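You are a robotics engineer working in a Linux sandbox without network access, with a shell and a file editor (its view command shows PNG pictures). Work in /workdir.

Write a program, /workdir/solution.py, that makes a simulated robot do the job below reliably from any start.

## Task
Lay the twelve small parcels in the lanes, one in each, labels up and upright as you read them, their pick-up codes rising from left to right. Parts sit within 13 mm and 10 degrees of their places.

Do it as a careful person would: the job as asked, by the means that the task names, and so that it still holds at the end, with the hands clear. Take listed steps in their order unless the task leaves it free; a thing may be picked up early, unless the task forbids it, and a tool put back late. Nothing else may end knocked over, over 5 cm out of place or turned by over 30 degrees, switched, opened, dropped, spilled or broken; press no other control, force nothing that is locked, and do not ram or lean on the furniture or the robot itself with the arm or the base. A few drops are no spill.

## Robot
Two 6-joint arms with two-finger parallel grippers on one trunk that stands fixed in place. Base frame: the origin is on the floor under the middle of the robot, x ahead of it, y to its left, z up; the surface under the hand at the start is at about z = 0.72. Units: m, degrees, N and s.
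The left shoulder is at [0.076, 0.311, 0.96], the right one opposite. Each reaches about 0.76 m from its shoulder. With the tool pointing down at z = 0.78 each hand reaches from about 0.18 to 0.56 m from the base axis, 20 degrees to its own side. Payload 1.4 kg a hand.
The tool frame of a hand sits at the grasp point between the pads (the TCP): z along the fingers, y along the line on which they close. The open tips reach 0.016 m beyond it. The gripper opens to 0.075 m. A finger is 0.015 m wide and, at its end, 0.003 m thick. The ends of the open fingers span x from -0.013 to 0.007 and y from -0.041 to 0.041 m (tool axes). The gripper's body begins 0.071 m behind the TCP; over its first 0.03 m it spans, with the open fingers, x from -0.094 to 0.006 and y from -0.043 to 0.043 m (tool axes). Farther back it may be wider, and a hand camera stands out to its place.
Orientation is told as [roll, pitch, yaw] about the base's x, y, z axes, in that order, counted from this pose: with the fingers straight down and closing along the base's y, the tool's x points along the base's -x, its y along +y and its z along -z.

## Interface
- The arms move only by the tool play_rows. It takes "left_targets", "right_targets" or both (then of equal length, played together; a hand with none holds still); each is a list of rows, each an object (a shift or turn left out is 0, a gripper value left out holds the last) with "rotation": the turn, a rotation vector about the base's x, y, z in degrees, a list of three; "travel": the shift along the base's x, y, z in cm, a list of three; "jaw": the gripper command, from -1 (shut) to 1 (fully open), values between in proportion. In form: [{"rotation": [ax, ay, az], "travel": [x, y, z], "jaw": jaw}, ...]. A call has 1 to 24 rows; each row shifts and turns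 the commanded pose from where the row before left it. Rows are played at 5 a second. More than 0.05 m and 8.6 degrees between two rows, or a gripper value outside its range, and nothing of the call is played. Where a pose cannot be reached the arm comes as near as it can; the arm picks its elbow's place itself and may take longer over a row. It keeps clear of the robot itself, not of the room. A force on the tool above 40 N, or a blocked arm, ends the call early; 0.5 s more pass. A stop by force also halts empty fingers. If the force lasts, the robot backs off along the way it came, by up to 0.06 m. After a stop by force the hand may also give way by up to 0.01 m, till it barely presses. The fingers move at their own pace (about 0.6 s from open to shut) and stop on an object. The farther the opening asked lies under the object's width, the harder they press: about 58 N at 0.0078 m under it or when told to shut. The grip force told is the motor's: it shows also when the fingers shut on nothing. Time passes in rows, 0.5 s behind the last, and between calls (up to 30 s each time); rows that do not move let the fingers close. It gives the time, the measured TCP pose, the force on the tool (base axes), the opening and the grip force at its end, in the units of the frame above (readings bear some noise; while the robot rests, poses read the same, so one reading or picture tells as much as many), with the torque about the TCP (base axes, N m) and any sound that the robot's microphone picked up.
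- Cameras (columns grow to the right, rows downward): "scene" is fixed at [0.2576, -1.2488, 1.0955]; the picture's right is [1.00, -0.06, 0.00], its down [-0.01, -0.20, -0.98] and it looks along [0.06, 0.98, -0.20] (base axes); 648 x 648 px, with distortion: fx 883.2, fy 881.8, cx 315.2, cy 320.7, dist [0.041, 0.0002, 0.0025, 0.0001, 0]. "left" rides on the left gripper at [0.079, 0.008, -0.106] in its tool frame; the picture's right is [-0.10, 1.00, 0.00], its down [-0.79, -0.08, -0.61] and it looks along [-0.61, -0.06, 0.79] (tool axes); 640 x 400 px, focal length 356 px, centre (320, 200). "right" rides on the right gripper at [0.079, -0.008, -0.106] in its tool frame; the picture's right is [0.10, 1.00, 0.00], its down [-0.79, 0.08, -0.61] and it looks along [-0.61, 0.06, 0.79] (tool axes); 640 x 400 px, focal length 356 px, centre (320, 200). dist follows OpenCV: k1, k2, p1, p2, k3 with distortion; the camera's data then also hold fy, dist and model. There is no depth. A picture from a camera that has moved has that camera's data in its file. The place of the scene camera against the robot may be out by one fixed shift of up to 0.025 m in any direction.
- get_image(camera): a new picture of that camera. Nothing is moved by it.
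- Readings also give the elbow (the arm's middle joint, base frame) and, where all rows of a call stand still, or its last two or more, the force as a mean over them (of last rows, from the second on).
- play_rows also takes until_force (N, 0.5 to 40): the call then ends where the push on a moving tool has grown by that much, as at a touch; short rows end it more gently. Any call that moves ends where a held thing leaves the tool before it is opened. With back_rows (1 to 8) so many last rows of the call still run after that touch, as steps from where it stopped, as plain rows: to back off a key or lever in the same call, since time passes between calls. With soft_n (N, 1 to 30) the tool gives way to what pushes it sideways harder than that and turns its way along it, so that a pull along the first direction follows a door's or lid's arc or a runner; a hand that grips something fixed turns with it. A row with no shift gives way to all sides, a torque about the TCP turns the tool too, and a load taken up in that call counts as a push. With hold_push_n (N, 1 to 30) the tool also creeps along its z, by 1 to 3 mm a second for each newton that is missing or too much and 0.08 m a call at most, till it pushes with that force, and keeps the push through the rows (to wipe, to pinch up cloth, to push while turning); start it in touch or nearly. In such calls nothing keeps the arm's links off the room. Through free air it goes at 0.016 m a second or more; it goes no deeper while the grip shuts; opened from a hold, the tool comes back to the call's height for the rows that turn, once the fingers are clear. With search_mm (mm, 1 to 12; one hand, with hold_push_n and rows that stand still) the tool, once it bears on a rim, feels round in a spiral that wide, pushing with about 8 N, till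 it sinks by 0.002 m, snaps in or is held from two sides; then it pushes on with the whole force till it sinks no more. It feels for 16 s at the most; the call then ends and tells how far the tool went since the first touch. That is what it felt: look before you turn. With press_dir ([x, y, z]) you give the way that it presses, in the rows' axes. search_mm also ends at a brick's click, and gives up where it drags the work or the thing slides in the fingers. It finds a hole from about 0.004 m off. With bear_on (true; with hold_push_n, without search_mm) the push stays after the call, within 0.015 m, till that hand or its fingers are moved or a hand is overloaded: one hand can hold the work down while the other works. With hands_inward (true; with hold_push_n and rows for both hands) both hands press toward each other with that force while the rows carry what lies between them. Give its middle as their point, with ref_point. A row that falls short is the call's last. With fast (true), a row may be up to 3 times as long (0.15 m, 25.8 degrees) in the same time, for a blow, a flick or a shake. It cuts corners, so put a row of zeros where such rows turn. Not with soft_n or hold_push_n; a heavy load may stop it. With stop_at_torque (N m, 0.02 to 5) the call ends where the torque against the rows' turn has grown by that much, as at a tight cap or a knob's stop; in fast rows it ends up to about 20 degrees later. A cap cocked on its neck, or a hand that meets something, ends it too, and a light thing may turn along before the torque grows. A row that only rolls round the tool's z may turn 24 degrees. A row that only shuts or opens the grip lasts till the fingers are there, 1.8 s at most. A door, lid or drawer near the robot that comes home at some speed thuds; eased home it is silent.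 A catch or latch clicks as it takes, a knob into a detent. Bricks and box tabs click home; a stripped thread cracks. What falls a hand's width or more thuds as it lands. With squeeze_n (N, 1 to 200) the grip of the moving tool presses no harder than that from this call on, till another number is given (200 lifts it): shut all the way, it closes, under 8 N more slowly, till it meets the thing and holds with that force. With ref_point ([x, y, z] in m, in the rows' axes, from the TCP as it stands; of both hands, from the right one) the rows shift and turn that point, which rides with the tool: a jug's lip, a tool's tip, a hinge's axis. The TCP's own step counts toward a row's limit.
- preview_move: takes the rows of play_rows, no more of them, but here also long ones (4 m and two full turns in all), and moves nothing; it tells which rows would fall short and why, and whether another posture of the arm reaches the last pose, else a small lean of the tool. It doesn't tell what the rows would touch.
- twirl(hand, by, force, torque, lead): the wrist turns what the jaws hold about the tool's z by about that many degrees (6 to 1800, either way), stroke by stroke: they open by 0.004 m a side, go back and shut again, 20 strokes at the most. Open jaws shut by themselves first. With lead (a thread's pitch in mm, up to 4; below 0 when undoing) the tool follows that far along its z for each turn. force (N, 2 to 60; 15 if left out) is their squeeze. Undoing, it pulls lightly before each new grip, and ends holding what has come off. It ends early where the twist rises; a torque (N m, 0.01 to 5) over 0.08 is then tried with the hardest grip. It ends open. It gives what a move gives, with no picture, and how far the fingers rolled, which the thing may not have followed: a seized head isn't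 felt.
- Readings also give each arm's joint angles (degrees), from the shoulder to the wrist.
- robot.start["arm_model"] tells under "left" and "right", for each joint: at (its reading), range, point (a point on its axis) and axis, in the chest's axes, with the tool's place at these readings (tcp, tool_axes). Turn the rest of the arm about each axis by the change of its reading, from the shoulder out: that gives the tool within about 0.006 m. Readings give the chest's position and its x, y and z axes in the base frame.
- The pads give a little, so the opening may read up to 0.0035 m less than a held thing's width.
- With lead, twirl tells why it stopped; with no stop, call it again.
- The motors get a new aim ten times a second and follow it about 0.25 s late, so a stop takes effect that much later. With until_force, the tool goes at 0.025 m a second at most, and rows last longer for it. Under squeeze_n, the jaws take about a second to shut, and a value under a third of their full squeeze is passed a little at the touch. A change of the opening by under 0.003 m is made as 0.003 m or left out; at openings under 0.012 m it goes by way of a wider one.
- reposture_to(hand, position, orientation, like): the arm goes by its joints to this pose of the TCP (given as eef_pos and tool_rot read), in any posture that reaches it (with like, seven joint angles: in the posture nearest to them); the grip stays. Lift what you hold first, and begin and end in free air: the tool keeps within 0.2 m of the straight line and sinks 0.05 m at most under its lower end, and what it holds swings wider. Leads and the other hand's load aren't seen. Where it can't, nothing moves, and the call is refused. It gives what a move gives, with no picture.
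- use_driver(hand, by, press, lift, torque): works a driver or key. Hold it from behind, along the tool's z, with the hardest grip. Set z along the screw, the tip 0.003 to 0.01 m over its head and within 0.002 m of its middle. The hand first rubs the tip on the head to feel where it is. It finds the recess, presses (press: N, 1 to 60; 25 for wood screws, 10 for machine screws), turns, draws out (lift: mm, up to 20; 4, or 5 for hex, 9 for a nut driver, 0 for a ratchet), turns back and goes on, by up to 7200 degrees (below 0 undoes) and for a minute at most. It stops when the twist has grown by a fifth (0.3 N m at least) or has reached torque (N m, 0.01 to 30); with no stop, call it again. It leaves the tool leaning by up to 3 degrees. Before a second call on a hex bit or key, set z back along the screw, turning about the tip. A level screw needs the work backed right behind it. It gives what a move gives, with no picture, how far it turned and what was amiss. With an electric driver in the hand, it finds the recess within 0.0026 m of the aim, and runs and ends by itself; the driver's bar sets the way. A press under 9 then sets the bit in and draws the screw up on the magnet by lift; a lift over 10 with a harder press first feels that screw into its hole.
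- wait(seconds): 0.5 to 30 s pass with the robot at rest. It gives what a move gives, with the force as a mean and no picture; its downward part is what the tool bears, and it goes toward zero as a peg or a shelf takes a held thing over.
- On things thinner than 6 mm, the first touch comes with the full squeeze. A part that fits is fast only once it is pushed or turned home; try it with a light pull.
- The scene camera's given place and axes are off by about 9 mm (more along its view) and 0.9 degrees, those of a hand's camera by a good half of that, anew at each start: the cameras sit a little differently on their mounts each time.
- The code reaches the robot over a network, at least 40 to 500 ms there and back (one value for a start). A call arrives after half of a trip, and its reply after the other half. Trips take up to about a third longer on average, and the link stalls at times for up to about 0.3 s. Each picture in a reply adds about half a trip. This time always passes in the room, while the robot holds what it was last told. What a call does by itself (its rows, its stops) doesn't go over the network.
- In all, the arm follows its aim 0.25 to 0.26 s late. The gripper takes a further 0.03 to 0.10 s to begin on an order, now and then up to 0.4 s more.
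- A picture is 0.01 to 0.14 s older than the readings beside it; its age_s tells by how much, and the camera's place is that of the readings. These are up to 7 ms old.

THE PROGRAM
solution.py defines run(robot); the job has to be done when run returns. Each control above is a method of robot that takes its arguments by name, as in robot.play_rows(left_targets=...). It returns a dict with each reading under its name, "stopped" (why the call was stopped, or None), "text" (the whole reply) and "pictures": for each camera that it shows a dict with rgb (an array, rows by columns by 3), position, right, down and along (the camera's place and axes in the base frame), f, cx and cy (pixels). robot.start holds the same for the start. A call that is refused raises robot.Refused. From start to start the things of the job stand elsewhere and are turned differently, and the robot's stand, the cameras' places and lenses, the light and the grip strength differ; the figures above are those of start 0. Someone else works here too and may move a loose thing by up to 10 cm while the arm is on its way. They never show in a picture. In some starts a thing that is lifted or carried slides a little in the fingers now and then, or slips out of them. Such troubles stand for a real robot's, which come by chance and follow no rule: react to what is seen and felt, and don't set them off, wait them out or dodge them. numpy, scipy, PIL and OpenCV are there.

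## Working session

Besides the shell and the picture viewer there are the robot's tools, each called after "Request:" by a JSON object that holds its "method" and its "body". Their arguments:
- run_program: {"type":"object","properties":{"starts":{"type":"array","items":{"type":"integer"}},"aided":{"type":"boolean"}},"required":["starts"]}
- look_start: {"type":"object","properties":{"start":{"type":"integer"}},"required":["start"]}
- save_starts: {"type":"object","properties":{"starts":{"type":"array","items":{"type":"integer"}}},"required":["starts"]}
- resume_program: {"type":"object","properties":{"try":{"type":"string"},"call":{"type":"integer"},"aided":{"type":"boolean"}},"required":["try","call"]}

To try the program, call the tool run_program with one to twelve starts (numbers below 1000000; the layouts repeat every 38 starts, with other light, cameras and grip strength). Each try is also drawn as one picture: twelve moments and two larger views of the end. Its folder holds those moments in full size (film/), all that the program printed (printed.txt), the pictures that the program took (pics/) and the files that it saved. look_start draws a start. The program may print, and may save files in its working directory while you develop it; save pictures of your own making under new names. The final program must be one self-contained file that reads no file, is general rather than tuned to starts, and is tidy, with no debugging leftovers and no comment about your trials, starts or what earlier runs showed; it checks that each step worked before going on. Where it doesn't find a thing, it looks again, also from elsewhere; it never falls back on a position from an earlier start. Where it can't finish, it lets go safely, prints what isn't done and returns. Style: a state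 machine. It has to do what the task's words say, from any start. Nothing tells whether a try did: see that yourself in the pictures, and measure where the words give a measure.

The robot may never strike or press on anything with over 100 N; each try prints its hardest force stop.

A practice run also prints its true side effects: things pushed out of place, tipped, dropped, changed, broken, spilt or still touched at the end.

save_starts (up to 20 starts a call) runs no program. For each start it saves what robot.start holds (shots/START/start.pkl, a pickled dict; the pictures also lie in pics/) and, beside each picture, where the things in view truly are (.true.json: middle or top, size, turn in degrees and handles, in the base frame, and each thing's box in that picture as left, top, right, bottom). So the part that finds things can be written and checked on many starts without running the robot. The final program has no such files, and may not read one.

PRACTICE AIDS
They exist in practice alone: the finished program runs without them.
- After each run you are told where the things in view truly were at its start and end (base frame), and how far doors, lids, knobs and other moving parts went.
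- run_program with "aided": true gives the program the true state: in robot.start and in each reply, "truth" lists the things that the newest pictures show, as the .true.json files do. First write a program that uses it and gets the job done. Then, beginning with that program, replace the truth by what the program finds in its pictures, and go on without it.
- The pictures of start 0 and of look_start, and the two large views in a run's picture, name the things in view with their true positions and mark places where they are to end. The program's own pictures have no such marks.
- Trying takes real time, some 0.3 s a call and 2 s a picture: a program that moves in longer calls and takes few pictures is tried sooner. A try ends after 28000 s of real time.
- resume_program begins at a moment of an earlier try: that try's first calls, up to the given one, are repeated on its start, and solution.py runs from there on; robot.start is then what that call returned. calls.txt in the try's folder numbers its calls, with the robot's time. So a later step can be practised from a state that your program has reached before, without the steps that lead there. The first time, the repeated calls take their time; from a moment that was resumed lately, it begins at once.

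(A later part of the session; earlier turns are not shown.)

View /workdir/tmp/a.png

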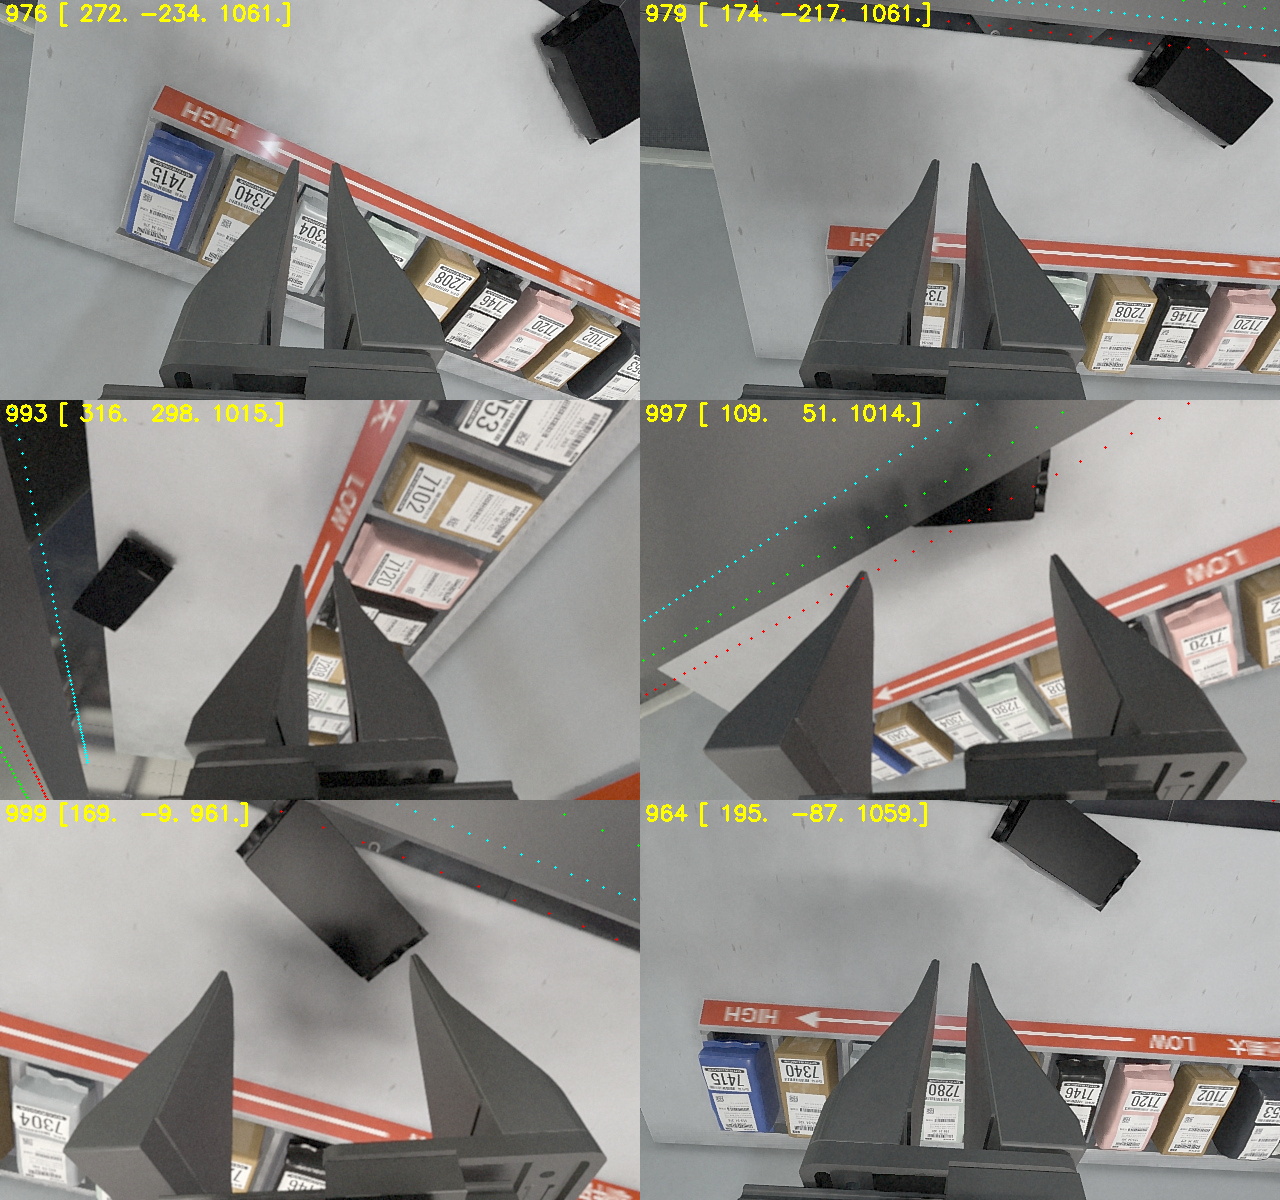

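```bash
cd /workdir && wc -l src/*.py && cat src/40_space.py
```

```text
   150 src/10_geometry.py
   332 src/20_calibration.py
   259 src/30_labels.py
   274 src/35_parcels.py
   125 src/40_space.py
   149 src/45_arms.py
   237 src/50_planner.py
   530 src/60_job.py
  2056 total
# ----------------------------------------------------------------------------
# Free space: where a hand can be, and the ways between such poses
# ----------------------------------------------------------------------------

WIDEST = 0.075         # the gripper's opening
CARRY_HEIGHT = 0.115   # of the grasp point, with a parcel clear above all others

# Up a finger: z, its thickness there and how far it reaches along x.
FINGER_LEVELS = [(-0.016, 0.0030, 0.007), (-0.003, 0.0050, 0.018), (0.010, 0.0073, 0.030),
                 (0.022, 0.0120, 0.045), (0.034, 0.0175, 0.065), (0.048, 0.0240, 0.095)]
# Balls (x, y, z, radius) round the gripper's body, its camera and the wrist.
BODY_BALLS = np.array([[x, y, z, 0.012] for x in (-0.002, 0.090) for y in (-0.04, 0.04)
                       for z in (0.075, 0.100)] + [[-0.086, 0, 0.110, 0.024], [*WRIST_IN_HAND, 0.05]])
WRIST_MOTOR = (0.076, -0.012, 0.036)  # ahead of the wrist, above it, radius; it does not roll


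def block(xs, ys, zs):
    low, high = np.array([xs, ys, zs]).T
    return shift(*(low + high) / 2), high - low


def outside(box, points):
    """The distance of points from a box (pose, size), below zero inside it."""
    beyond = abs(apply(inverse(box[0]), points)) - box[1] / 2
    return np.linalg.norm(np.maximum(beyond, 0), axis=-1) + np.minimum(beyond.max(axis=-1), 0)


def hand_balls(gap):
    fingers = [[x, side * (gap / 2 + thickness), z, 0.0] for z, thickness, reach in FINGER_LEVELS
               for x in np.linspace(-0.007, reach, 3) for side in (1, -1)]
    return np.r_[fingers, BODY_BALLS]


class Space:
    """The arms' obstacles: the furniture and some parcels; and the grasps (hand, pose) that failed."""

    def __init__(self, calibration, parcels, failures=()):
        self.calibration, self.parcels, self.failures = calibration, parcels, failures
        stand, stand_size = block((-0.3, 0.170), (-0.46, 0.46), (0.0, 0.870))
        side_wall, side_wall_size = block((-1.0, 1.0), (0.68, 1.0), (0.0, 2.0))
        self.boxes = [(parcel.pose, parcel.size) for parcel in parcels] + [
            (calibration.base @ stand, stand_size), (calibration.base @ side_wall, side_wall_size),
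            block((WALL, 1.0), (-2.0, 2.0), (-1.0, 2.0)),
            block((TABLE_FRONT, WALL), (-TABLE_END, TABLE_END), (-0.1, 0.0)),
            block((-0.082, RACK_BACK), (-RACK_END, RACK_END), (0.0, DIVIDER_TOP)),
            block((0.065, RACK_BACK), (-RACK_END, RACK_END), (0.0, 0.027))]

    def without(self, *parcels):
        return Space(self.calibration, [parcel for parcel in self.parcels if parcel not in parcels],
                     self.failures)

    def troubles(self, parcel):
        """How often a grasp or a release has failed where a parcel lies."""
        return sum(parcel.covers(pose[:3, 3], 0.02) for _, pose in self.failures)

    def setbacks(self, hand, poses):
        """For each pose, how often a grasp much like it has failed."""
        count = np.zeros(len(poses))
        for failed in (pose for own, pose in self.failures if own == hand):
            off = inverse(failed) @ poses
            count += (np.linalg.norm(off[:, :3, 3], axis=1) < 0.012) & (np.trace(off, 0, 1, 2) > 3.95)
        return count

    def room(self, hand, poses, gap, load=()):
        """For each pose, the degrees left to a joint's limit and the metres left to an obstacle."""
        joints = self.calibration.joints(hand, poses)
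        turning, clearance = joint_room(joints), np.full(len(poses), -1.0)
        near, roll = poses[turning > 0], np.radians(joints[turning > 0, 5])
        balls = np.r_[hand_balls(gap), np.reshape(load, (-1, 4))]
        ahead, above, radius = WRIST_MOTOR
        motor = WRIST_IN_HAND + np.c_[ahead * np.cos(roll), -ahead * np.sin(roll), above + 0 * roll]
        middles = np.concatenate([apply(near, balls[:, :3]), apply(near, motor[:, None])], axis=1)
        least = np.ones(len(near))
        for box in self.boxes:
            close = outside(box, near[:, :3, 3]) < (0.13 if box[1].max() < 0.2 else 1.0)
            gaps = outside(box, middles[close]) - np.r_[balls[:, 3], radius]
            least[close] = np.minimum(least[close], gaps.min(axis=1))
        clearance[turning > 0] = least
        return turning, clearance

    def arcs(self, hand, start, end):
        """Ways from pose to pose: straight, as the joints would go, and both with a rise."""
        first, last = self.calibration.joints(hand, np.array([start, end]))
        shares = np.linspace(0, 1, 21)[:, None]
        swung = np.array([self.calibration.hand_pose(hand, q) for q in first + shares * (last - first)])
        straight = swung.copy()
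        straight[:, :3, 3] = start[:3, 3] + shares * (end - start)[:3, 3]
        for rise, way in itertools.product((0.0, 0.04, 0.09), (straight, swung)):
            yield np.array([shift(z=rise * math.sin(math.pi * share) ** 0.5) @ pose
                            for share, pose in zip(shares[:-1, 0], way)] + [end])

    def way(self, hand, start, end, gap, load=()):
        """The first of the arcs that keeps well clear, or else the clearest."""
        ways = []
        for way in self.arcs(hand, start, end):
            clearance = self.room(hand, way, gap, load)[1]
            if clearance.min() >= min(0.015, clearance[0] - 0.002, clearance[-1] - 0.002) > 0:
                return way
            ways.append((clearance[1:-1].min(), way))
        return max(ways, key=lambda entry: entry[0])[1]

    def viewpoint(self, hand, target, yaw=0.0, pitch=0.0, roll=0.0, distance=0.21):
        """A pose near the one asked for from which the hand's camera sees a point, or None."""
        poses, costs = [], []
        for swing, lean, ray, farther in itertools.product(
                (0, -25, 25, -50, 50), range(-42, 19, 6), (21, 28, 35), (0.0, 0.04, 0.08)):
            attitude = turn("z", yaw + swing) @ turn("y", pitch + lean) @ turn("x", roll)
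            poses.append(shift(*target) @ attitude @ turn("y", -ray) @ shift(z=distance + farther)
                         @ turn("y", ray) @ shift(*-CAMERA_MOUNT[hand][:3, 3]))
            costs.append(abs(swing) + abs(lean) + 2 * (ray - 21) + 200 * farther)
        poses = np.array(poses)
        turning, clearance = self.room(hand, poses, WIDEST)
        costs = np.array(costs) + 0.5 * np.maximum(45 - self.calibration.joints(hand, poses)[:, 2], 0)
        fits = (turning > 4) & (clearance > 0.015) & (poses[:, 2, 3] > CARRY_HEIGHT - 0.015)
        return poses[fits][np.argmin(costs[fits])] if fits.any() else None

    def vantage(self, hand, near, target, gap):
        """A pose a little before or behind the one given that has a point well within the picture."""
        ahead = levelled(near)[:3, 0]
        poses = np.array([shift(*ahead * step) @ near
                          for step in sorted(np.arange(-0.06, 0.061, 0.01), key=abs)])
        sights = [apply(inverse(pose @ self.calibration.mount(hand)), target) for pose in poses]
        in_view = np.array([-0.32 < down / along < 0.12 for _, down, along in sights])
        turning, clearance = self.room(hand, poses, gap)
        return poses[np.argmax(in_view & (turning > 2) & (clearance > 0.004))]
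```

```bash
cd /workdir && cat src/50_planner.py
```

```text
# ----------------------------------------------------------------------------
# Planning: which grip, and by way of which resting places
#
# A seat is the pose on the floor under a lying parcel's middle. A wrist cannot
# make a half turn and neither arm reaches all lanes, so some parcels are set
# down on the way and taken anew.
# ----------------------------------------------------------------------------

LEAST_PLAY = 0.0035    # between a parcel and each open finger
LEAST_GRASP = 0.030    # height over the seat that keeps the fingertips above the dividers
LEANING_GRASP = 0.027  # the same where the higher finger has to get down the parcel's side
GRIP_OFFSET = 0.025
EASY_MOVE, EASY_DETOUR = 2.0, 2.7   # costs below which nothing better is sought
DEAD_END = 20.0        # the cost of a seat from which no way to the lane is known
LANE_AIM = -0.0035     # the middle of a lane's free length, between the strip and the back rail
CLASP_PLAY = 0.011     # between a parcel's ends and the hands that are to clasp it
CLASP_LIFT = 0.05
CROWDED = 0.012        # parcels nearer than this hamper each other
TROUBLED, HOPELESS = 2, 7   # failures after which room is made round a parcel, or it is left
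STAND_OFF = 0.08       # from where a hand looks at a parcel held out to it


@dataclass(frozen=True)
class Grip:
    hand: str
    facing: int     # the hand's turn on the parcel
    offset: float   # from the parcel's middle along the hand's x
    pitch: int
    roll: int = 0   # a sideways lean, where the hand cannot stand square

    def over_seat(self, parcel):
        height = LEANING_GRASP if self.roll else max(LEAST_GRASP, parcel.size[2] - 0.009)
        return (turn("z", self.facing) @ shift(self.offset, 0, height)
                @ turn("x", self.roll) @ turn("y", self.pitch))

    def opening(self, parcel):
        return parcel.size[1] + 2 * LEAST_PLAY + 0.0005 * abs(self.roll)


GRIPS = [Grip(hand, facing, offset, pitch) for facing in (0, 180) for hand in SIDE
         for offset in (0.0, -GRIP_OFFSET, GRIP_OFFSET) for pitch in (22, 12, 0, -10, -18, -26, -34, -42)]
TABLE_SEATS = np.array([shift(x, y) @ turn("z", angle) for x in np.arange(-0.245, -0.14, 0.02)
                        for y in np.arange(-0.48, 0.49, 0.024) for angle in range(0, 180, 15)])
OUTLINE = np.array([[x, y, 0.5] for x in np.linspace(-0.5, 0.5, 7) for y in (-0.5, 0, 0.5)])
SKIN = np.concatenate([OUTLINE * [1, 1, z] for z in (-1, 0, 1)])


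def lane_seat(lane):
    return shift(LANE_AIM, lane_y(lane), LANE_FLOOR)


def grip_costs(space, parcel, seats, grips=GRIPS):
    """What each grip (columns) costs at each seat (rows); infinite where it cannot be had."""
    costs = np.full((len(seats), len(grips)), np.inf)
    for column, grip in enumerate(grips):
        poses = seats @ grip.over_seat(parcel)
        turning, clearance = space.room(grip.hand, poses, grip.opening(parcel))
        setbacks = space.setbacks(grip.hand, poses)
        poses[:, 2, 3] = np.maximum(poses[:, 2, 3], CARRY_HEIGHT)
        turning = np.minimum(turning, joint_room(space.calibration.joints(grip.hand, poses)))
        cost = (0.5 + abs(grip.pitch + 5) / 300 + 5 * abs(grip.offset) + 1.5 * setbacks
                + 0.04 * np.maximum(12 - turning, 0)
                + 50 * np.maximum(0.006 - clearance, 0) + 300 * np.maximum(-clearance, 0))
        costs[:, column] = np.where((turning > 2.5) & (clearance > -0.004), cost, np.inf)
    return costs


def seat_clearance(parcel, seats, others):
    """How far the parcel would lie from the nearest other one at each seat."""
    outline = apply(seats, OUTLINE * [*parcel.size[:2], 0.03])
    return np.min([np.ones(len(seats))] + [outside((other.pose, other.size), outline).min(axis=1)
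                                           for other in others], axis=0)


def close_together(one, other):
    return min(outside((a.pose, a.size), apply(b.pose, SKIN * b.size)).min()
               for a, b in ((one, other), (other, one))) < CROWDED


def in_lane(space, parcel, lane):
    """The other parcels that keep one out of a lane."""
    return [other for other in space.without(parcel).parcels
            if seat_clearance(parcel, lane_seat(lane)[None], [other])[0] < 0.004]


def resting_seats(space, parcel):
    """The free seats on the table and in the lanes, both ways round, and the grips' costs there."""
    outline = apply(TABLE_SEATS, OUTLINE * parcel.size)
    before_rack = (on_table(outline, 0.007) & (outline[..., 0] < RACK_FRONT - 0.008)).all(axis=1)
    seats = np.r_[TABLE_SEATS[before_rack], [lane_seat(lane) for lane in range(LANES)]]
    clearance = seat_clearance(parcel, seats, space.parcels)
    seats, clearance = seats[clearance > 0.010], clearance[clearance > 0.010]
    costs = grip_costs(space, parcel, seats)
    costs += (10 * np.maximum(0.03 - clearance, 0) + 0.3 * (seats[:, 2, 3] > 0))[:, None]
    return np.r_[seats, seats @ turn("z", 180)], np.r_[costs, np.roll(costs, len(GRIPS) // 2, axis=1)]


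def routes(space, parcel, lane, direct=True, rests=True):
    """For each grip: the cost of bringing a parcel so held to its lane, and where to lay it next.

    With `direct` that may be the lane, if it is free; with `rests` a seat on the way.
    """
    goal, blockers = lane_seat(lane), in_lane(space, parcel, lane)
    final = grip_costs(space.without(parcel, *blockers), parcel, goal[None])[0]
    costs = final + (0 if direct and not blockers else np.inf)
    nexts = np.tile(goal, (len(GRIPS), 1, 1))
    if rests:
        seats, at_rest = resting_seats(space.without(parcel), parcel)
        detour = 0.2 * sum(np.linalg.norm((seats - end)[:, :2, 3], axis=1) for end in (parcel.pose, goal))
        onward = final
        for _ in range(3):
            by_seat = at_rest + (np.minimum((at_rest + onward).min(axis=1), DEAD_END) + detour)[:, None]
            onward = np.minimum(final, by_seat.min(axis=0, initial=np.inf))
        better = by_seat.min(axis=0, initial=np.inf) < costs
        if better.any():
            costs[better], nexts[better] = by_seat.min(axis=0)[better], seats[by_seat.argmin(axis=0)[better]]
    return costs, nexts


def meeting(space, parcel, giving, taking):
    """The poses of two hands that hold a parcel between them so as to turn it, or None."""
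    middles = np.array([shift(x, y, z) for z in np.arange(0.11, 0.27, 0.02)
                        for x in np.arange(-0.26, -0.02, 0.02) for y in np.arange(-0.18, 0.09, 0.03)])
    poses, ease, roll = [], np.full(len(middles), 8.0), 45 if parcel.on_side else 90
    for grip, shape in ((giving, parcel), (taking, parcel.turned())):
        poses.append(middles @ turn("x", -roll * SIDE[grip.hand]) @ shift(z=-shape.size[2] / 2)
                     @ turn("z", grip.facing) @ grip.over_seat(shape))
        for back in (0.0, STAND_OFF):
            turning, clearance = space.room(grip.hand, poses[-1] @ shift(z=back), WIDEST)
            ease = np.minimum(ease, np.where(clearance > 0.03, turning, -1))
    best = np.argmax(np.where(ease > 3, ease - 50 * middles[:, 2, 3] - 10 * middles[:, 0, 3], -99))
    return (poses[0][best], poses[1][best]) if ease[best] > 3 else None


def turnover(space, parcel, givings):
    """The first of these grips from which the other hand can take a parcel and then lay it down.

    Returns that grip, the other hand's and the poses of both, or None.
    """
    space = space.without(parcel)
    at_rest = resting_seats(space, parcel.turned())[1].min(axis=0, initial=np.inf)
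    for giving, pitch in itertools.product(givings, (-18, -26, -34)):
        taking = Grip(other_hand(giving.hand), 0, -GRIP_OFFSET, pitch)
        if at_rest[GRIPS.index(taking)] < np.inf and (poses := meeting(space, parcel, giving, taking)):
            return giving, taking, poses
    return None


def clasp(space, parcel):
    """For a parcel lying crosswise: both shut hands' poses at its ends and a free seat, or None."""
    space = space.without(parcel)
    middle = parcel.pose @ shift(z=0.006) @ turn("z", 90 if parcel.pose[1, 0] < 0 else -90)
    for x in (-0.005, -0.16, -0.2):
        seat = shift(x, parcel.pose[1, 3]) @ turn("z", heading(parcel.pose))
        seat[2, 3] = floor_under(seat)
        carried, poses = shift(*(seat - parcel.seat)[:3, 3]), {}
        for hand, side in SIDE.items():
            ends = np.array([middle @ shift(y=side * (parcel.size[0] / 2 + CLASP_PLAY))
                             @ turn("z", side * yaw) @ turn("x", -side * 12) @ turn("y", pitch)
                             @ shift(z=-FINGERTIP[2]) for yaw in (0, 8) for pitch in (-41, -44)])
            turning, clearance = np.minimum(space.room(hand, ends, 0.0),
                                            space.room(hand, carried @ ends, 0.0))
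            fits = (turning > 2.5) & (clearance > 0.002)
            if fits.any():
                poses[hand] = ends[np.argmax(fits)]
        if len(poses) == 2 and seat_clearance(parcel, seat[None], space.parcels) > 0.015:
            return poses, seat
    return None


def pick_costs(space, parcel, grips=GRIPS):
    return grip_costs(space.without(parcel), parcel, parcel.seat[None], grips)[0]


def out_of_reach(space, parcel):
    """Whether a parcel lies too far back for any grip, even with no other one about."""
    return parcel.pose[0, 3] > 0 and pick_costs(Space(space.calibration, []), parcel).min() == np.inf


def leaning_move(space, group, lane_of):
    """A move that takes one of some parcels to a resting seat with a leaning hand, or None."""
    grips = [replace(grip, roll=roll) for roll in (-16, -10, 10, 16) for grip in GRIPS]
    for parcel in group:
        onward, seats = routes(space, parcel, lane_of(parcel), direct=False)
        costs = pick_costs(space, parcel, grips) + np.tile(onward, 4) + [abs(grip.roll) / 30 for grip in grips]
        if costs.min() < np.inf:
            return parcel, grips[costs.argmin()], seats[costs.argmin() % len(GRIPS)]
    return None


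def turning_move(space, picks, group):
    """The easiest move that turns one of some parcels over, or None."""
    for parcel in sorted(group, key=lambda parcel: picks[parcel].min()):
        usable = [GRIPS[index] for index in np.argsort(picks[parcel]) if picks[parcel][index] < np.inf]
        givings = [grip for grip in usable if grip.offset > 0 and grip.pitch >= -18 * (not parcel.on_side)]
        if givings and (plan := turnover(space, parcel, givings)):
            return parcel, plan[0], None
    return None


def next_move(space, parcels, waiting, lane_of):
    """The move that best serves the waiting parcels: parcel, grip and seat, or None.

    The seat is None for a parcel that is to be turned over.
    """
    picks = {parcel: pick_costs(space, parcel) for parcel in parcels}
    movable = [parcel for parcel in parcels if picks[parcel].min() < np.inf]

    def cheapest(group, direct=True, rests=True, worst=np.inf):
        moves = []
        for parcel in group:
            costs, seats = routes(space, parcel, lane_of(parcel), direct and parcel.face_up, rests)
            best = np.argmin(picks[parcel] + costs)
            moves.append((picks[parcel][best] + costs[best], parcel, GRIPS[best], seats[best]))
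            if rests and moves[-1][0] < EASY_DETOUR:
                break
        moves = [move for move in moves if move[0] < worst]
        return min(moves, key=lambda move: move[0])[1:] if moves else None

    def bars(parcel, stuck):
        return close_together(parcel, stuck) or (
            apart(parcel.pose, stuck.pose)[0] < 0.2 and pick_costs(space.without(parcel), stuck).min() < np.inf)

    ready = [parcel for parcel in waiting if parcel in movable]
    unturned = [parcel for parcel in ready if not parcel.face_up]
    perched = [parcel for parcel in ready if not parcel.flat]
    blockers = {parcel: in_lane(space, parcel, lane_of(parcel)) for parcel in ready if parcel.face_up}
    free = [parcel for parcel in blockers if not blockers[parcel]]
    in_the_way = [parcel for parcel in movable if any(parcel in own for own in blockers.values())]
    hampering = [parcel for parcel in movable for other in waiting
                 if space.troubles(parcel) < TROUBLED <= space.troubles(other) and close_together(parcel, other)]
    stuck = [parcel for parcel in waiting if parcel not in ready]
    barring = [parcel for parcel in movable if any(bars(parcel, other) for other in stuck)]
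    return (cheapest(hampering, direct=False) or turning_move(space, picks, unturned) or cheapest(perched)
            or cheapest(free, rests=False, worst=EASY_MOVE) or cheapest(free, worst=DEAD_END)
            or cheapest(in_the_way, direct=False) or cheapest(barring + unturned, direct=False)
            or leaning_move(space, stuck, lane_of))
```

```bash
cd /workdir && cat src/60_job.py
```

```text
# ----------------------------------------------------------------------------
# The job, as a state machine
# ----------------------------------------------------------------------------

# Survey stations of the left hand, mirrored for the right one: the point looked at (x, y),
# the hand's yaw, pitch and roll, and the camera's distance.
STATIONS = [(-0.14, 0.45, -40, 12, 0, 0.28), (-0.09, 0.38, -20, 0, 0, 0.28),
            (0.06, 0.38, 0, 12, 0, 0.28), (-0.10, 0.38, 55, 0, 0, 0.30),
            (-0.18, 0.32, 40, 12, 0, 0.28), (-0.25, 0.32, 0, 12, 0, 0.31),
            (-0.15, 0.32, -20, 18, 0, 0.31), (-0.02, 0.30, 0, -25, 0, 0.28),
            (-0.10, 0.22, 0, 5, -22, 0.32), (-0.21, 0.23, 40, 18, 0, 0.31),
            (-0.23, 0.19, 0, 12, 0, 0.31), (0.04, 0.13, 0, 0, 0, 0.28),
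            (0.00, 0.08, -40, 18, 0, 0.31), (-0.10, 0.08, -65, -5, 0, 0.29)]
LOW_LABELS, HIGH_LABELS = 0.041, 0.072   # on the floor, and on another parcel
NEAR, FAR = 0.21, 0.28   # a camera's distance from a label, and from a whole parcel
PEERING_GAP = 0.013    # fingers this close hide little of a picture
PAD_GIVE = 0.001
BOX_FITS = 0.45        # the share of a box's sides, and of its ends, that has to be seen
HOVER = 0.070          # of the grasp point over a seat, with the fingertips above any parcel
FOR_GRASP = (0.0035, 0.0013, 0.0025)   # how near the hand has to be, along its axes
FOR_RELEASE = (0.0020, 0.0015, 0.0025)


class State(enum.Enum):
    ORIENT = enum.auto()
    SURVEY = enum.auto()
    CHOOSE = enum.auto()
    LIFT_OUT = enum.auto()
    INSPECT = enum.auto()
    PICK_UP = enum.auto()
    HAND_OVER = enum.auto()
    ROUTE = enum.auto()
    SET_DOWN = enum.auto()
    CHECK = enum.auto()
    RECOVER = enum.auto()
    FINISH = enum.auto()


MOST_VISITS = {State.ORIENT: 3, State.SURVEY: 30, State.CHOOSE: 120, State.RECOVER: 24}


class Job:
    def __init__(self, robot):
        self.arms = Arms(robot)
        self.first_views = [View(hand, robot.start["pictures"][hand], self.arms.gap(hand))
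                            for hand in SIDE]
        self.calibrated = False
        self.parcels = []
        self.known = {}           # the parcel of each code that has been read, the latest seen last
        self.blocked = []         # what was felt in the way since the last survey
        self.failures = []        # grasps and releases (hand, pose) that went wrong
        self.overshoot = {}       # for a code, how far from its aim the parcel tends to come to lie
        self.surveyed = False     # nothing has been touched since the last survey
        self.unsettled = False    # the parcel in hand was taken from a heap
        self.parcel = self.grip = self.seat = None   # the move in hand
        self.aim = None           # the grasp or release that it has come to
        self.hold = None          # the held parcel's pose in the hand
        self.visits = collections.Counter()

    def run(self):
        state = State.ORIENT
        while state is not State.FINISH and self.visits[state] < MOST_VISITS.get(state, math.inf):
            self.visits[state] += 1
            note(self, state.name)
            try:
                state = getattr(self, state.name.lower())()
            except (Stopped, self.arms.robot.Refused) as reason:
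                print(f"{state.name} ended early: {reason}")
                note(self, 'STOP', reason)
                state = State.RECOVER
        self.finish()

    # -- what is known --

    def space(self):
        lost = [parcel for parcel in self.known.values() if parcel not in self.parcels]
        obstacles = self.parcels + lost[:LANES - len(self.parcels)] + self.blocked
        space = Space(self.arms.calibration, obstacles, self.failures)
        return space if self.hold is None else space.without(self.parcel)

    def remember(self, parcels):
        """Notes the parcels' codes; of more than twelve, those longest unseen were misread."""
        seen = {parcel.code: parcel for parcel in parcels if parcel.code is not None}
        unseen = [(code, parcel) for code, parcel in self.known.items() if code not in seen]
        self.known = dict((unseen + list(seen.items()))[-LANES:])

    def lane_of(self, parcel):
        """Its rank among the codes read so far; a middle lane while its own is unread."""
        return LANES // 2 if parcel.code is None else sum(code < parcel.code for code in self.known)

    def in_place(self, parcel):
        if parcel.code is None or not parcel.face_up or not parcel.flat:
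            return False
        distance, angle = apart(shift(0, lane_y(self.lane_of(parcel)), LANE_FLOOR), parcel.seat)
        return distance < 0.009 and angle < 6

    def in_heap(self, parcel):
        """Whether taking it may uncover a parcel or let one topple."""
        return any(close_together(parcel, other) for other in self.parcels
                   if not other.flat or self.space().troubles(other) >= TROUBLED)

    def holds(self, hand, parcel):
        shut = self.arms.reading[hand + "_gripper_force"] > SQUEEZE / 4
        return shut and -0.012 < self.arms.gap(hand) - parcel.size[1] < 0.004

    # -- moving about --

    def way(self, hand, pose):
        """The legs by which a hand goes up, if it is low, across, and down to a pose that is low."""
        here, load = self.arms.pose(hand), ()
        if self.hold is not None and hand == self.grip.hand:
            load = np.c_[apply(self.hold, CORNERS * self.parcel.size), np.zeros(len(CORNERS))]
        over = raised(pose) if is_low(pose) else pose
        across = self.space().way(hand, raised(here), over, self.arms.gap(hand), load)
        legs = [line(here, raised(here)), across] if is_low(here) else [across[1:]]
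        return legs + [line(over, pose)] if is_low(pose) else legs

    def go(self, hand, pose, gap=None):
        self.arms.move(hand, *self.way(hand, pose), gap=gap)

    def go_both(self, poses, gap):
        rows = {hand: self.arms.rows(hand, self.way(hand, pose), BRISK)
                for hand, pose in poses.items()}
        for own in rows.values():
            own[0]["jaw"] = jaw_for(gap)
        self.arms.play(rows)

    def rest_pose(self, hand):
        return self.arms.calibration.base @ shift(0.29, 0.44 * SIDE[hand], 0.95)

    def park(self, hand):
        if apart(self.arms.pose(hand), self.rest_pose(hand))[0] > 0.03:
            self.go(hand, self.rest_pose(hand))

    def withdraw(self, hand):
        """Opens a hand that is close by the other one and draws it back."""
        self.arms.set_gap(hand, 1.4 * self.arms.gap(hand))
        here = self.arms.pose(hand)
        self.arms.move(hand, line(here, here @ shift(z=STAND_OFF)), stride=2 * SLOW)

    def free(self, hand):
        """Takes an empty hand slowly away from whatever it is near or has caught."""
        arms, here = self.arms, self.arms.pose(hand)
        if apart(here, arms.pose(other_hand(hand)))[0] < 0.1:
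            return self.withdraw(hand)
        if arms.reading[hand + "_gripper_force"] > 2 and arms.gap(hand) > PEERING_GAP:
            arms.set_gap(hand, arms.gap(hand) + 2 * LEAST_PLAY)
        if is_low(here):
            arms.move(hand, line(here, raised(here)), stride=SLOW)

    # -- looking --

    def sweep(self, aside):
        """Takes both cameras through the survey stations; returns their pictures."""
        views, resting = [], {hand: self.rest_pose(hand) for hand in SIDE}
        self.go_both(resting, PEERING_GAP)
        for stations in zip(STATIONS, reversed(STATIONS)):
            poses = {}
            for (hand, side), (x, y, yaw, pitch, roll, distance) in zip(SIDE.items(), stations):
                target = x + aside / 2, side * y + aside, 0.035
                pose = self.space().viewpoint(hand, target, side * yaw, pitch, side * roll, distance)
                if pose is not None:
                    poses[hand] = pose
            if poses:
                self.go_both(poses, PEERING_GAP)
                views += [self.arms.look(hand) for hand in poses]
        self.go_both(resting, PEERING_GAP)
        return views

    def calibrate(self, views):
        self.calibrated = self.arms.calibration.fit(views + self.first_views)
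        note(self, 'calibration', self.calibrated, self.arms.calibration.values)
        for view in views:
            view.hide_gripper(self.arms.calibration.mount(view.hand), 6)
        return self.calibrated

    def look_at(self, hand, point, yaw, distance):
        """Takes a picture of a point; returns it, or None if the hand cannot."""
        pose = self.space().viewpoint(hand, point, yaw, distance=distance)
        if pose is None:
            return None
        self.go(hand, pose, WIDEST)
        return self.arms.look(hand)

    def look_closer(self, point):
        """Two more pictures of a point, by the hand on its side."""
        hand = "left" if point[1] > self.arms.calibration.base[1, 3] else "right"
        views = [self.look_at(hand, point, yaw, distance) for yaw, distance in ((-25, FAR), (25, NEAR))]
        self.park(hand)
        return [view for view in views if view is not None]

    def follow(self, view):
        """Brings the chosen parcel's pose up to date; tells whether the view shows it."""
        parcel = self.parcel
        if not parcel.face_up:
            mask = brown(view) if parcel.carton else wrapping(view, self.space().without(parcel).parcels)
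            pose, _, shares = fit_box({view: mask}, parcel.pose, parcel.size, 0.0001)
            note(self, 'box', shares * 100, relative(parcel.pose, pose) * MM)
            if shares.min() > BOX_FITS:
                parcel.pose = pose
            return shares.min() > BOX_FITS
        label = follow_label(view, parcel.code, parcel.pose @ parcel.label)
        note(self, 'label', label is not None and relative(parcel.pose @ parcel.label, label) * MM)
        if label is not None:
            parcel.locate(label, trust=0.5)
        return label is not None

    def sight(self):
        """Looks for the chosen parcel from where the hand is and, failing that, from elsewhere."""
        hand = self.grip.hand
        if self.follow(self.arms.look(hand)):
            return True
        view = self.look_at(hand, self.parcel.mark, heading(self.arms.pose(hand)),
                            NEAR if self.parcel.face_up else FAR)
        return view is not None and self.follow(view)

    def review_hold(self):
        """Looks at the label between the fingers, as the parcel may have slid."""
        hand, parcel = self.grip.hand, self.parcel
        view, mount = self.arms.look(hand), self.arms.calibration.mount(hand)
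        view.hide_gripper(mount, 0, fingers=())
        here = view.pose @ inverse(mount)
        expected = here @ self.hold @ parcel.label
        label = held_label(view, parcel.code, expected)
        note(self, 'held', label is not None and relative(expected, label) * MM, self.arms.gap(hand))
        if label is not None and (apart(expected, label) > np.array([0.003, 3.5])).any():
            self.hold = squared(inverse(here) @ label @ inverse(parcel.label))

    def read_offered(self, taker):
        """The held parcel as the other hand sees it: the face toward that hand counts as its top."""
        giving, offered = self.arms.pose(self.grip.hand), self.parcel.turned()
        offered.pose = max((giving @ self.hold @ turn("x", angle) for angle in range(0, 360, 90)),
                           key=lambda pose: pose[:3, 2] @ self.arms.pose(taker)[:3, 2])
        top = offered.pose @ shift(z=offered.size[2] / 2)
        labels = spot_labels(self.arms.look(taker), top, (0.2, 0.12))
        note(self, 'read', [(round(l, 2), c, relative(top, p) * MM) for l, c, p in labels])
        if labels:
            _, code, label = likest(labels)
            like = self.known.get(code, offered)
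            offered = Parcel(label @ inverse(like.label), like.size.copy(), like.carton, code, like.slant)
            self.hold[[0, 2], 3] = apply(inverse(giving), offered.pose[:3, 3])[[0, 2]]
        return offered

    # -- grasps and releases --

    def stance(self):
        """Aims at the chosen parcel; returns the pose above the grasp and the opening for it."""
        hand, parcel, grip = self.grip.hand, self.parcel, self.grip.over_seat(self.parcel)
        self.aim, gap = (hand, parcel.seat @ grip), self.grip.opening(parcel)
        spare = self.space().without(parcel).room(hand, self.aim[1][None], gap)[1][0] - 0.002
        gap += 2 * np.clip(spare, 0, 0.005 if parcel.code else 0.012)
        return parcel.seat @ shift(z=HOVER - grip[2, 3]) @ grip, gap

    def release_pose(self):
        """The hand's pose that lays the held parcel level on its seat, or as nearly as the arm can."""
        lying = shift(*-self.overshoot.get(self.parcel.code, np.zeros(2))) @ self.lying()
        tilted = np.array([lying @ turn("y", tilt) for tilt in sorted(range(-30, 31, 3), key=abs)])
        bottoms = apply(tilted, CORNERS * self.parcel.size)[..., 2].min(axis=1)
        tilted[:, 2, 3] += self.seat[2, 3] + 0.001 - bottoms
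        poses = tilted @ inverse(self.hold)
        turning, clearance = Space(self.arms.calibration, []).room(self.grip.hand, poses, self.parcel.size[1])
        return poses[np.argmax((turning > 1) & (clearance > -0.004))]

    def lying(self):
        """The held parcel's pose once it is on its seat."""
        return self.seat @ shift(z=self.parcel.size[2] / 2) @ turn("x", 0 if self.hold[2, 2] > 0 else 180)

    def let_go(self):
        """Opens the fingers just enough; where something keeps them from it, a little higher."""
        arms, hand, width = self.arms, self.grip.hand, self.parcel.size[1]
        for _ in range(3):
            arms.set_gap(hand, width + 2 * LEAST_PLAY)
            if arms.gap(hand) > width + LEAST_PLAY:
                return True
            note(self, 'jam', arms.gap(hand), width)
            arms.set_gap(hand, 0.0)
            arms.move(hand, [shift(z=0.004) @ arms.pose(hand)], stride=SLOW)
        return False

    # -- states --

    def orient(self):
        """Finds the rack roughly."""
        self.arms.calibration = Calibration()
        for x, pitch in ((0.27, 0), (0.33, 0), (0.27, 15), (0.36, -12)):
            self.arms.play({hand: self.arms.rows(hand, [line(
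                self.arms.pose(hand), shift(x, 0.28 * side, 0.28) @ turn("y", pitch))], BRISK)
                for hand, side in SIDE.items()})
            views = [self.arms.look(hand) for hand in SIDE]
            rack = locate_rack(views)
            if rack is not None:
                self.first_views += views
                self.arms.calibration = Calibration(*rack)
                return State.SURVEY
        return State.FINISH

    def survey(self):
        """Finds all parcels; while some are missing it looks again, from other places."""
        self.parcel, self.aim, self.blocked, views, labels = None, None, [], [], []
        for attempt in range(3):
            fresh = self.sweep(0.02 * ((self.visits[State.SURVEY] + attempt) % 3 - 1))
            if not self.calibrated and not self.calibrate(fresh):
                return State.ORIENT
            views += fresh
            labels += labels_at(fresh, LOW_LABELS)
            self.parcels = find_parcels(views, labels, self.known)
            if len(self.parcels) < LANES or self.known.keys() - {parcel.code for parcel in self.parcels}:
                labels += labels_at(fresh, HIGH_LABELS)
                self.parcels = find_parcels(views, labels, self.known)
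            doubtful = [parcel.mark for parcel in self.parcels if parcel.sightings < 2]
            if len(self.parcels) < LANES:
                doubtful.append(unexplained(views, self.parcels))
            for point in doubtful:
                closer = self.look_closer(point)
                views += closer
                labels += labels_at(closer, LOW_LABELS) + labels_at(closer, HIGH_LABELS)
                labels += labels_about(fresh + closer, point)
            if doubtful:
                self.parcels = find_parcels(views, labels, self.known)
            note(self, 'parcels', self.parcels)
            if len(self.parcels) == LANES or any(parcel.code and not parcel.flat for parcel in self.parcels):
                break
        self.remember(self.parcels)
        self.surveyed = True
        return State.CHOOSE

    def choose(self):
        """Picks the next move: first for parcels that give trouble, lie on others or are unread."""
        self.aim, space = None, self.space()
        hopeful = [parcel for parcel in self.parcels if space.troubles(parcel) < HOPELESS]
        waiting = [parcel for parcel in hopeful if not self.in_place(parcel)]
        for group in ([parcel for parcel in waiting if space.troubles(parcel) >= TROUBLED],
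                      [parcel for parcel in waiting if parcel.code and not parcel.flat],
                      [parcel for parcel in waiting if parcel.code is None], waiting):
            for self.parcel in group:
                if out_of_reach(space, self.parcel) and clasp(space, self.parcel):
                    return State.LIFT_OUT
            move = group and next_move(space, hopeful, group, self.lane_of)
            if move:
                self.parcel, self.grip, self.seat = move
                note(self, 'move', self.parcel.code, self.parcel.pose[:3, 3], round(heading(self.parcel.pose)), self.grip, self.seat is not None and (self.seat[:3, 3].round(3), round(heading(self.seat))))
                return State.INSPECT
        return State.FINISH if self.surveyed else State.SURVEY

    def lift_out(self):
        """Clasps a parcel that lies too near the wall for a grip, and brings it forward."""
        arms, parcel = self.arms, self.parcel
        poses, seat = clasp(self.space(), parcel)
        self.aim, self.surveyed = ("right", poses["right"]), False
        self.go_both({hand: shift(z=CLASP_LIFT) @ pose for hand, pose in poses.items()}, 0.0)
        for hand, pose in poses.items():
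            arms.settle(hand, shift(z=CLASP_LIFT) @ pose, FOR_GRASP)
            if arms.feel_way(hand, pose, FOR_GRASP) > 0.008:
                return State.RECOVER
        path = [parcel.seat, shift(z=CLASP_LIFT) @ parcel.seat, shift(z=CLASP_LIFT) @ seat, seat]
        arms.carry_between(parcel.pose[:3, 3], np.array(path)[:, :3, 3])
        note(self, 'parted', [between(poses[hand], arms.pose(hand)) * MM for hand in SIDE], arms.reading['text'])
        return State.SURVEY

    def inspect(self):
        """Looks at the parcel from right above it, as it may have been moved.

        One that cannot be made out from there is taken if a second survey has found it again.
        """
        hand, parcel, before = self.grip.hand, self.parcel, self.parcel.pose
        misplaced, confirmed = not self.in_place(parcel), self.surveyed and self.space().troubles(parcel)
        self.park(other_hand(hand))
        above, gap = self.stance()
        self.go(hand, self.space().vantage(hand, above, parcel.mark, gap), gap)
        if not self.sight() and not confirmed:
            self.failures.append(self.aim)
            return State.SURVEY
        changed = (abs(relative(before, parcel.pose)) > [0.01, 0.006, 0.006, 6, 8, 4]).any()
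        return State.CHOOSE if changed or (misplaced and self.in_place(parcel)) else State.PICK_UP

    def pick_up(self):
        arms, hand, parcel = self.arms, self.grip.hand, self.parcel
        above, gap = self.stance()
        self.surveyed, self.unsettled, grasp = False, self.in_heap(parcel), self.aim[1]
        if is_low(arms.pose(hand)) or apart(arms.pose(hand), above)[0] < 0.02:
            arms.move(hand, [above], stride=2 * SLOW)
        else:
            self.go(hand, above, gap)
        arms.settle(hand, above, FOR_GRASP)
        if arms.feel_way(hand, grasp, FOR_GRASP) > 0.008:
            return State.RECOVER
        arms.set_gap(hand, 0.0)
        note(self, 'shut', relative(grasp, arms.pose(hand)) * MM, arms.gap(hand), arms.reading[hand + '_gripper_force'])
        if parcel.code is None and arms.gap(hand) > HEIGHTS[0]:
            parcel.gauge(arms.gap(hand) + PAD_GIVE)
        if not self.holds(hand, parcel):
            return State.RECOVER
        parcel.gauge(arms.gap(hand) + PAD_GIVE)
        self.aim, self.hold = None, squared(inverse(arms.pose(hand)) @ parcel.pose)
        arms.move(hand, line(grasp, raised(shift(z=0.03) @ grasp)), stride=2 * SLOW)
        if not self.holds(hand, parcel):
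            return State.RECOVER
        return State.HAND_OVER if self.seat is None else State.SET_DOWN

    def hand_over(self):
        """Turns a parcel toward label up: the other hand takes it by another face."""
        arms, parcel, giver = self.arms, self.parcel, self.grip.hand
        plan = turnover(self.space(), parcel, [self.grip])
        if plan is None:
            return State.ROUTE
        _, taking, poses = plan
        taker = taking.hand
        self.go(giver, poses[0])
        self.go(taker, poses[1] @ shift(z=STAND_OFF), WIDEST)
        if not self.holds(giver, parcel):
            return State.RECOVER
        offered = self.read_offered(taker)
        taking = replace(taking, facing=0 if offered.pose[:3, 0] @ poses[1][:3, 0] > 0 else 180)
        back = offered.pose @ shift(z=-offered.size[2] / 2)
        given_at = relative(back @ turn("z", taking.facing), arms.pose(giver))[0]
        offset = min(taking.offset, given_at - (0.058 if parcel.on_side else 0.047))
        if offset < 0.016 - offered.size[0] / 2:
            self.park(taker)
            return State.ROUTE
        grasp = back @ replace(taking, offset=offset).over_seat(offered)
        note(self, 'grasp', between(poses[1], grasp) * MM, offset)
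        near = grasp @ shift(z=0.045)
        arms.move(taker, line(arms.pose(taker), near), stride=SLOW)
        arms.settle(taker, near, FOR_GRASP)
        if arms.feel_way(taker, grasp, FOR_GRASP) > 0.008:
            return State.RECOVER
        arms.set_gap(taker, 0.0)
        note(self, 'taken', between(grasp, arms.pose(taker)) * MM, arms.gap(taker), arms.gap(giver))
        if not self.holds(taker, offered):
            return State.RECOVER
        offered.size[1] = arms.gap(taker) + PAD_GIVE
        self.parcels[self.parcels.index(parcel)] = self.parcel = offered
        self.grip, self.hold = taking, squared(inverse(arms.pose(taker)) @ offered.pose)
        self.remember([offered])
        self.withdraw(giver)
        self.park(giver)
        return State.ROUTE

    def route(self):
        """Finds a seat for the parcel in hand."""
        costs, seats = routes(self.space(), self.parcel, self.lane_of(self.parcel), self.parcel.code is not None)
        index = GRIPS.index(replace(self.grip, roll=0))
        self.seat = seats[index]
        note(self, 'onward', costs[index], self.seat[:3, 3], heading(self.seat))
        return State.SET_DOWN if costs[index] < np.inf else State.FINISH

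    def set_down(self):
        arms, hand, parcel = self.arms, self.grip.hand, self.parcel
        self.aim = hand, self.release_pose()
        self.go(hand, raised(self.aim[1]))
        if not self.holds(hand, parcel):
            return State.RECOVER
        if parcel.code is not None:
            self.review_hold()
        release = self.release_pose()
        above = shift(z=0.018) @ release
        arms.move(hand, line(arms.pose(hand), raised(release)), line(raised(release), above),
                  stride=1.5 * SLOW)
        arms.settle(hand, above, FOR_RELEASE)
        short = arms.feel_way(hand, release, FOR_GRASP)
        note(self, 'down', between(release, arms.pose(hand)) * MM, arms.reading[hand + '_contact_force'])
        if short > HELD_BACK or not self.holds(hand, parcel) or not self.let_go():
            self.blocked.append(Parcel(self.lying(), parcel.size, parcel.carton))
            return State.RECOVER
        parcel.pose, self.hold, self.aim = self.lying(), None, None
        return State.CHECK

    def check(self):
        """Lifts the open hand off the parcel and sees where it has come to lie."""
        hand, parcel, here = self.grip.hand, self.parcel, self.arms.pose(self.grip.hand)
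        meant_to_stay, above = self.in_place(parcel), raised(here, self.seat[2, 3] + HOVER)
        vantage = self.space().vantage(hand, above, parcel.mark, self.arms.gap(hand))
        self.arms.move(hand, line(here, above), line(above, vantage), stride=1.5 * SLOW)
        if self.blocked or (parcel.face_up and parcel.code is None) or not self.sight():
            return State.SURVEY
        if meant_to_stay and not self.in_place(parcel):
            miss = np.clip((parcel.pose - self.seat)[:2, 3], -0.004, 0.004)
            self.overshoot[parcel.code] = np.clip(self.overshoot.get(parcel.code, 0) + miss, -0.006, 0.006)
            self.failures.append((hand, here))
            note(self, 'missed', miss * 1e3)
        return State.SURVEY if self.unsettled else State.CHOOSE

    def recover(self):
        """Frees the empty hands; a parcel that is still held is laid down elsewhere."""
        if self.aim is not None:
            self.failures.append(self.aim)
        if self.hold is not None and not self.holds(self.grip.hand, self.parcel):
            self.hold = None
        self.aim, self.surveyed = None, False
        hands = sorted(SIDE, reverse=self.visits[State.RECOVER] % 2 == 0)   # one may bar the other
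        for hand in hands:
            if self.hold is None or hand != self.grip.hand:
                self.free(hand)
                self.park(hand)
        if self.hold is not None:
            return State.ROUTE
        return State.SURVEY if self.calibrated else State.ORIENT

    def finish(self):
        """Lays down what is still held, clears the hands away and tells what is left undone."""
        if self.hold is not None:
            hand, here = self.grip.hand, self.arms.pose(self.grip.hand)
            with contextlib.suppress(Stopped, self.arms.robot.Refused):
                self.arms.feel_way(hand, shift(z=LEAST_GRASP - here[2, 3]) @ here, FOR_GRASP)
                self.let_go()
            self.parcel.pose, self.hold = self.arms.pose(hand) @ self.hold, None
        for hand in SIDE:
            with contextlib.suppress(Stopped, self.arms.robot.Refused):
                self.park(hand)
        undone = ["".join(map(str, parcel.code or "unread")) for parcel in self.parcels
                  if not self.in_place(parcel)]
        if undone:
            print("Not in place:", ", ".join(undone))
        if len(self.parcels) < LANES:
            print(f"{LANES - len(self.parcels)} of the parcels were not found.")
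        elif not undone:
            print("All parcels lie in their lanes.")


def squared(hold):
    """A parcel's pose in the hand once the fingers have centred it and turned it square."""
    across = np.array([0.0, np.sign(hold[1, 1]), 0.0])
    along = hold[:3, 0] * [1, 0, 1] / math.hypot(hold[0, 0], hold[2, 0])
    pose = shift(hold[0, 3], 0, hold[2, 3])
    pose[:3, :3] = np.c_[along, across, np.cross(along, across)]
    return pose


def run(robot):
    Job(robot).run()
```

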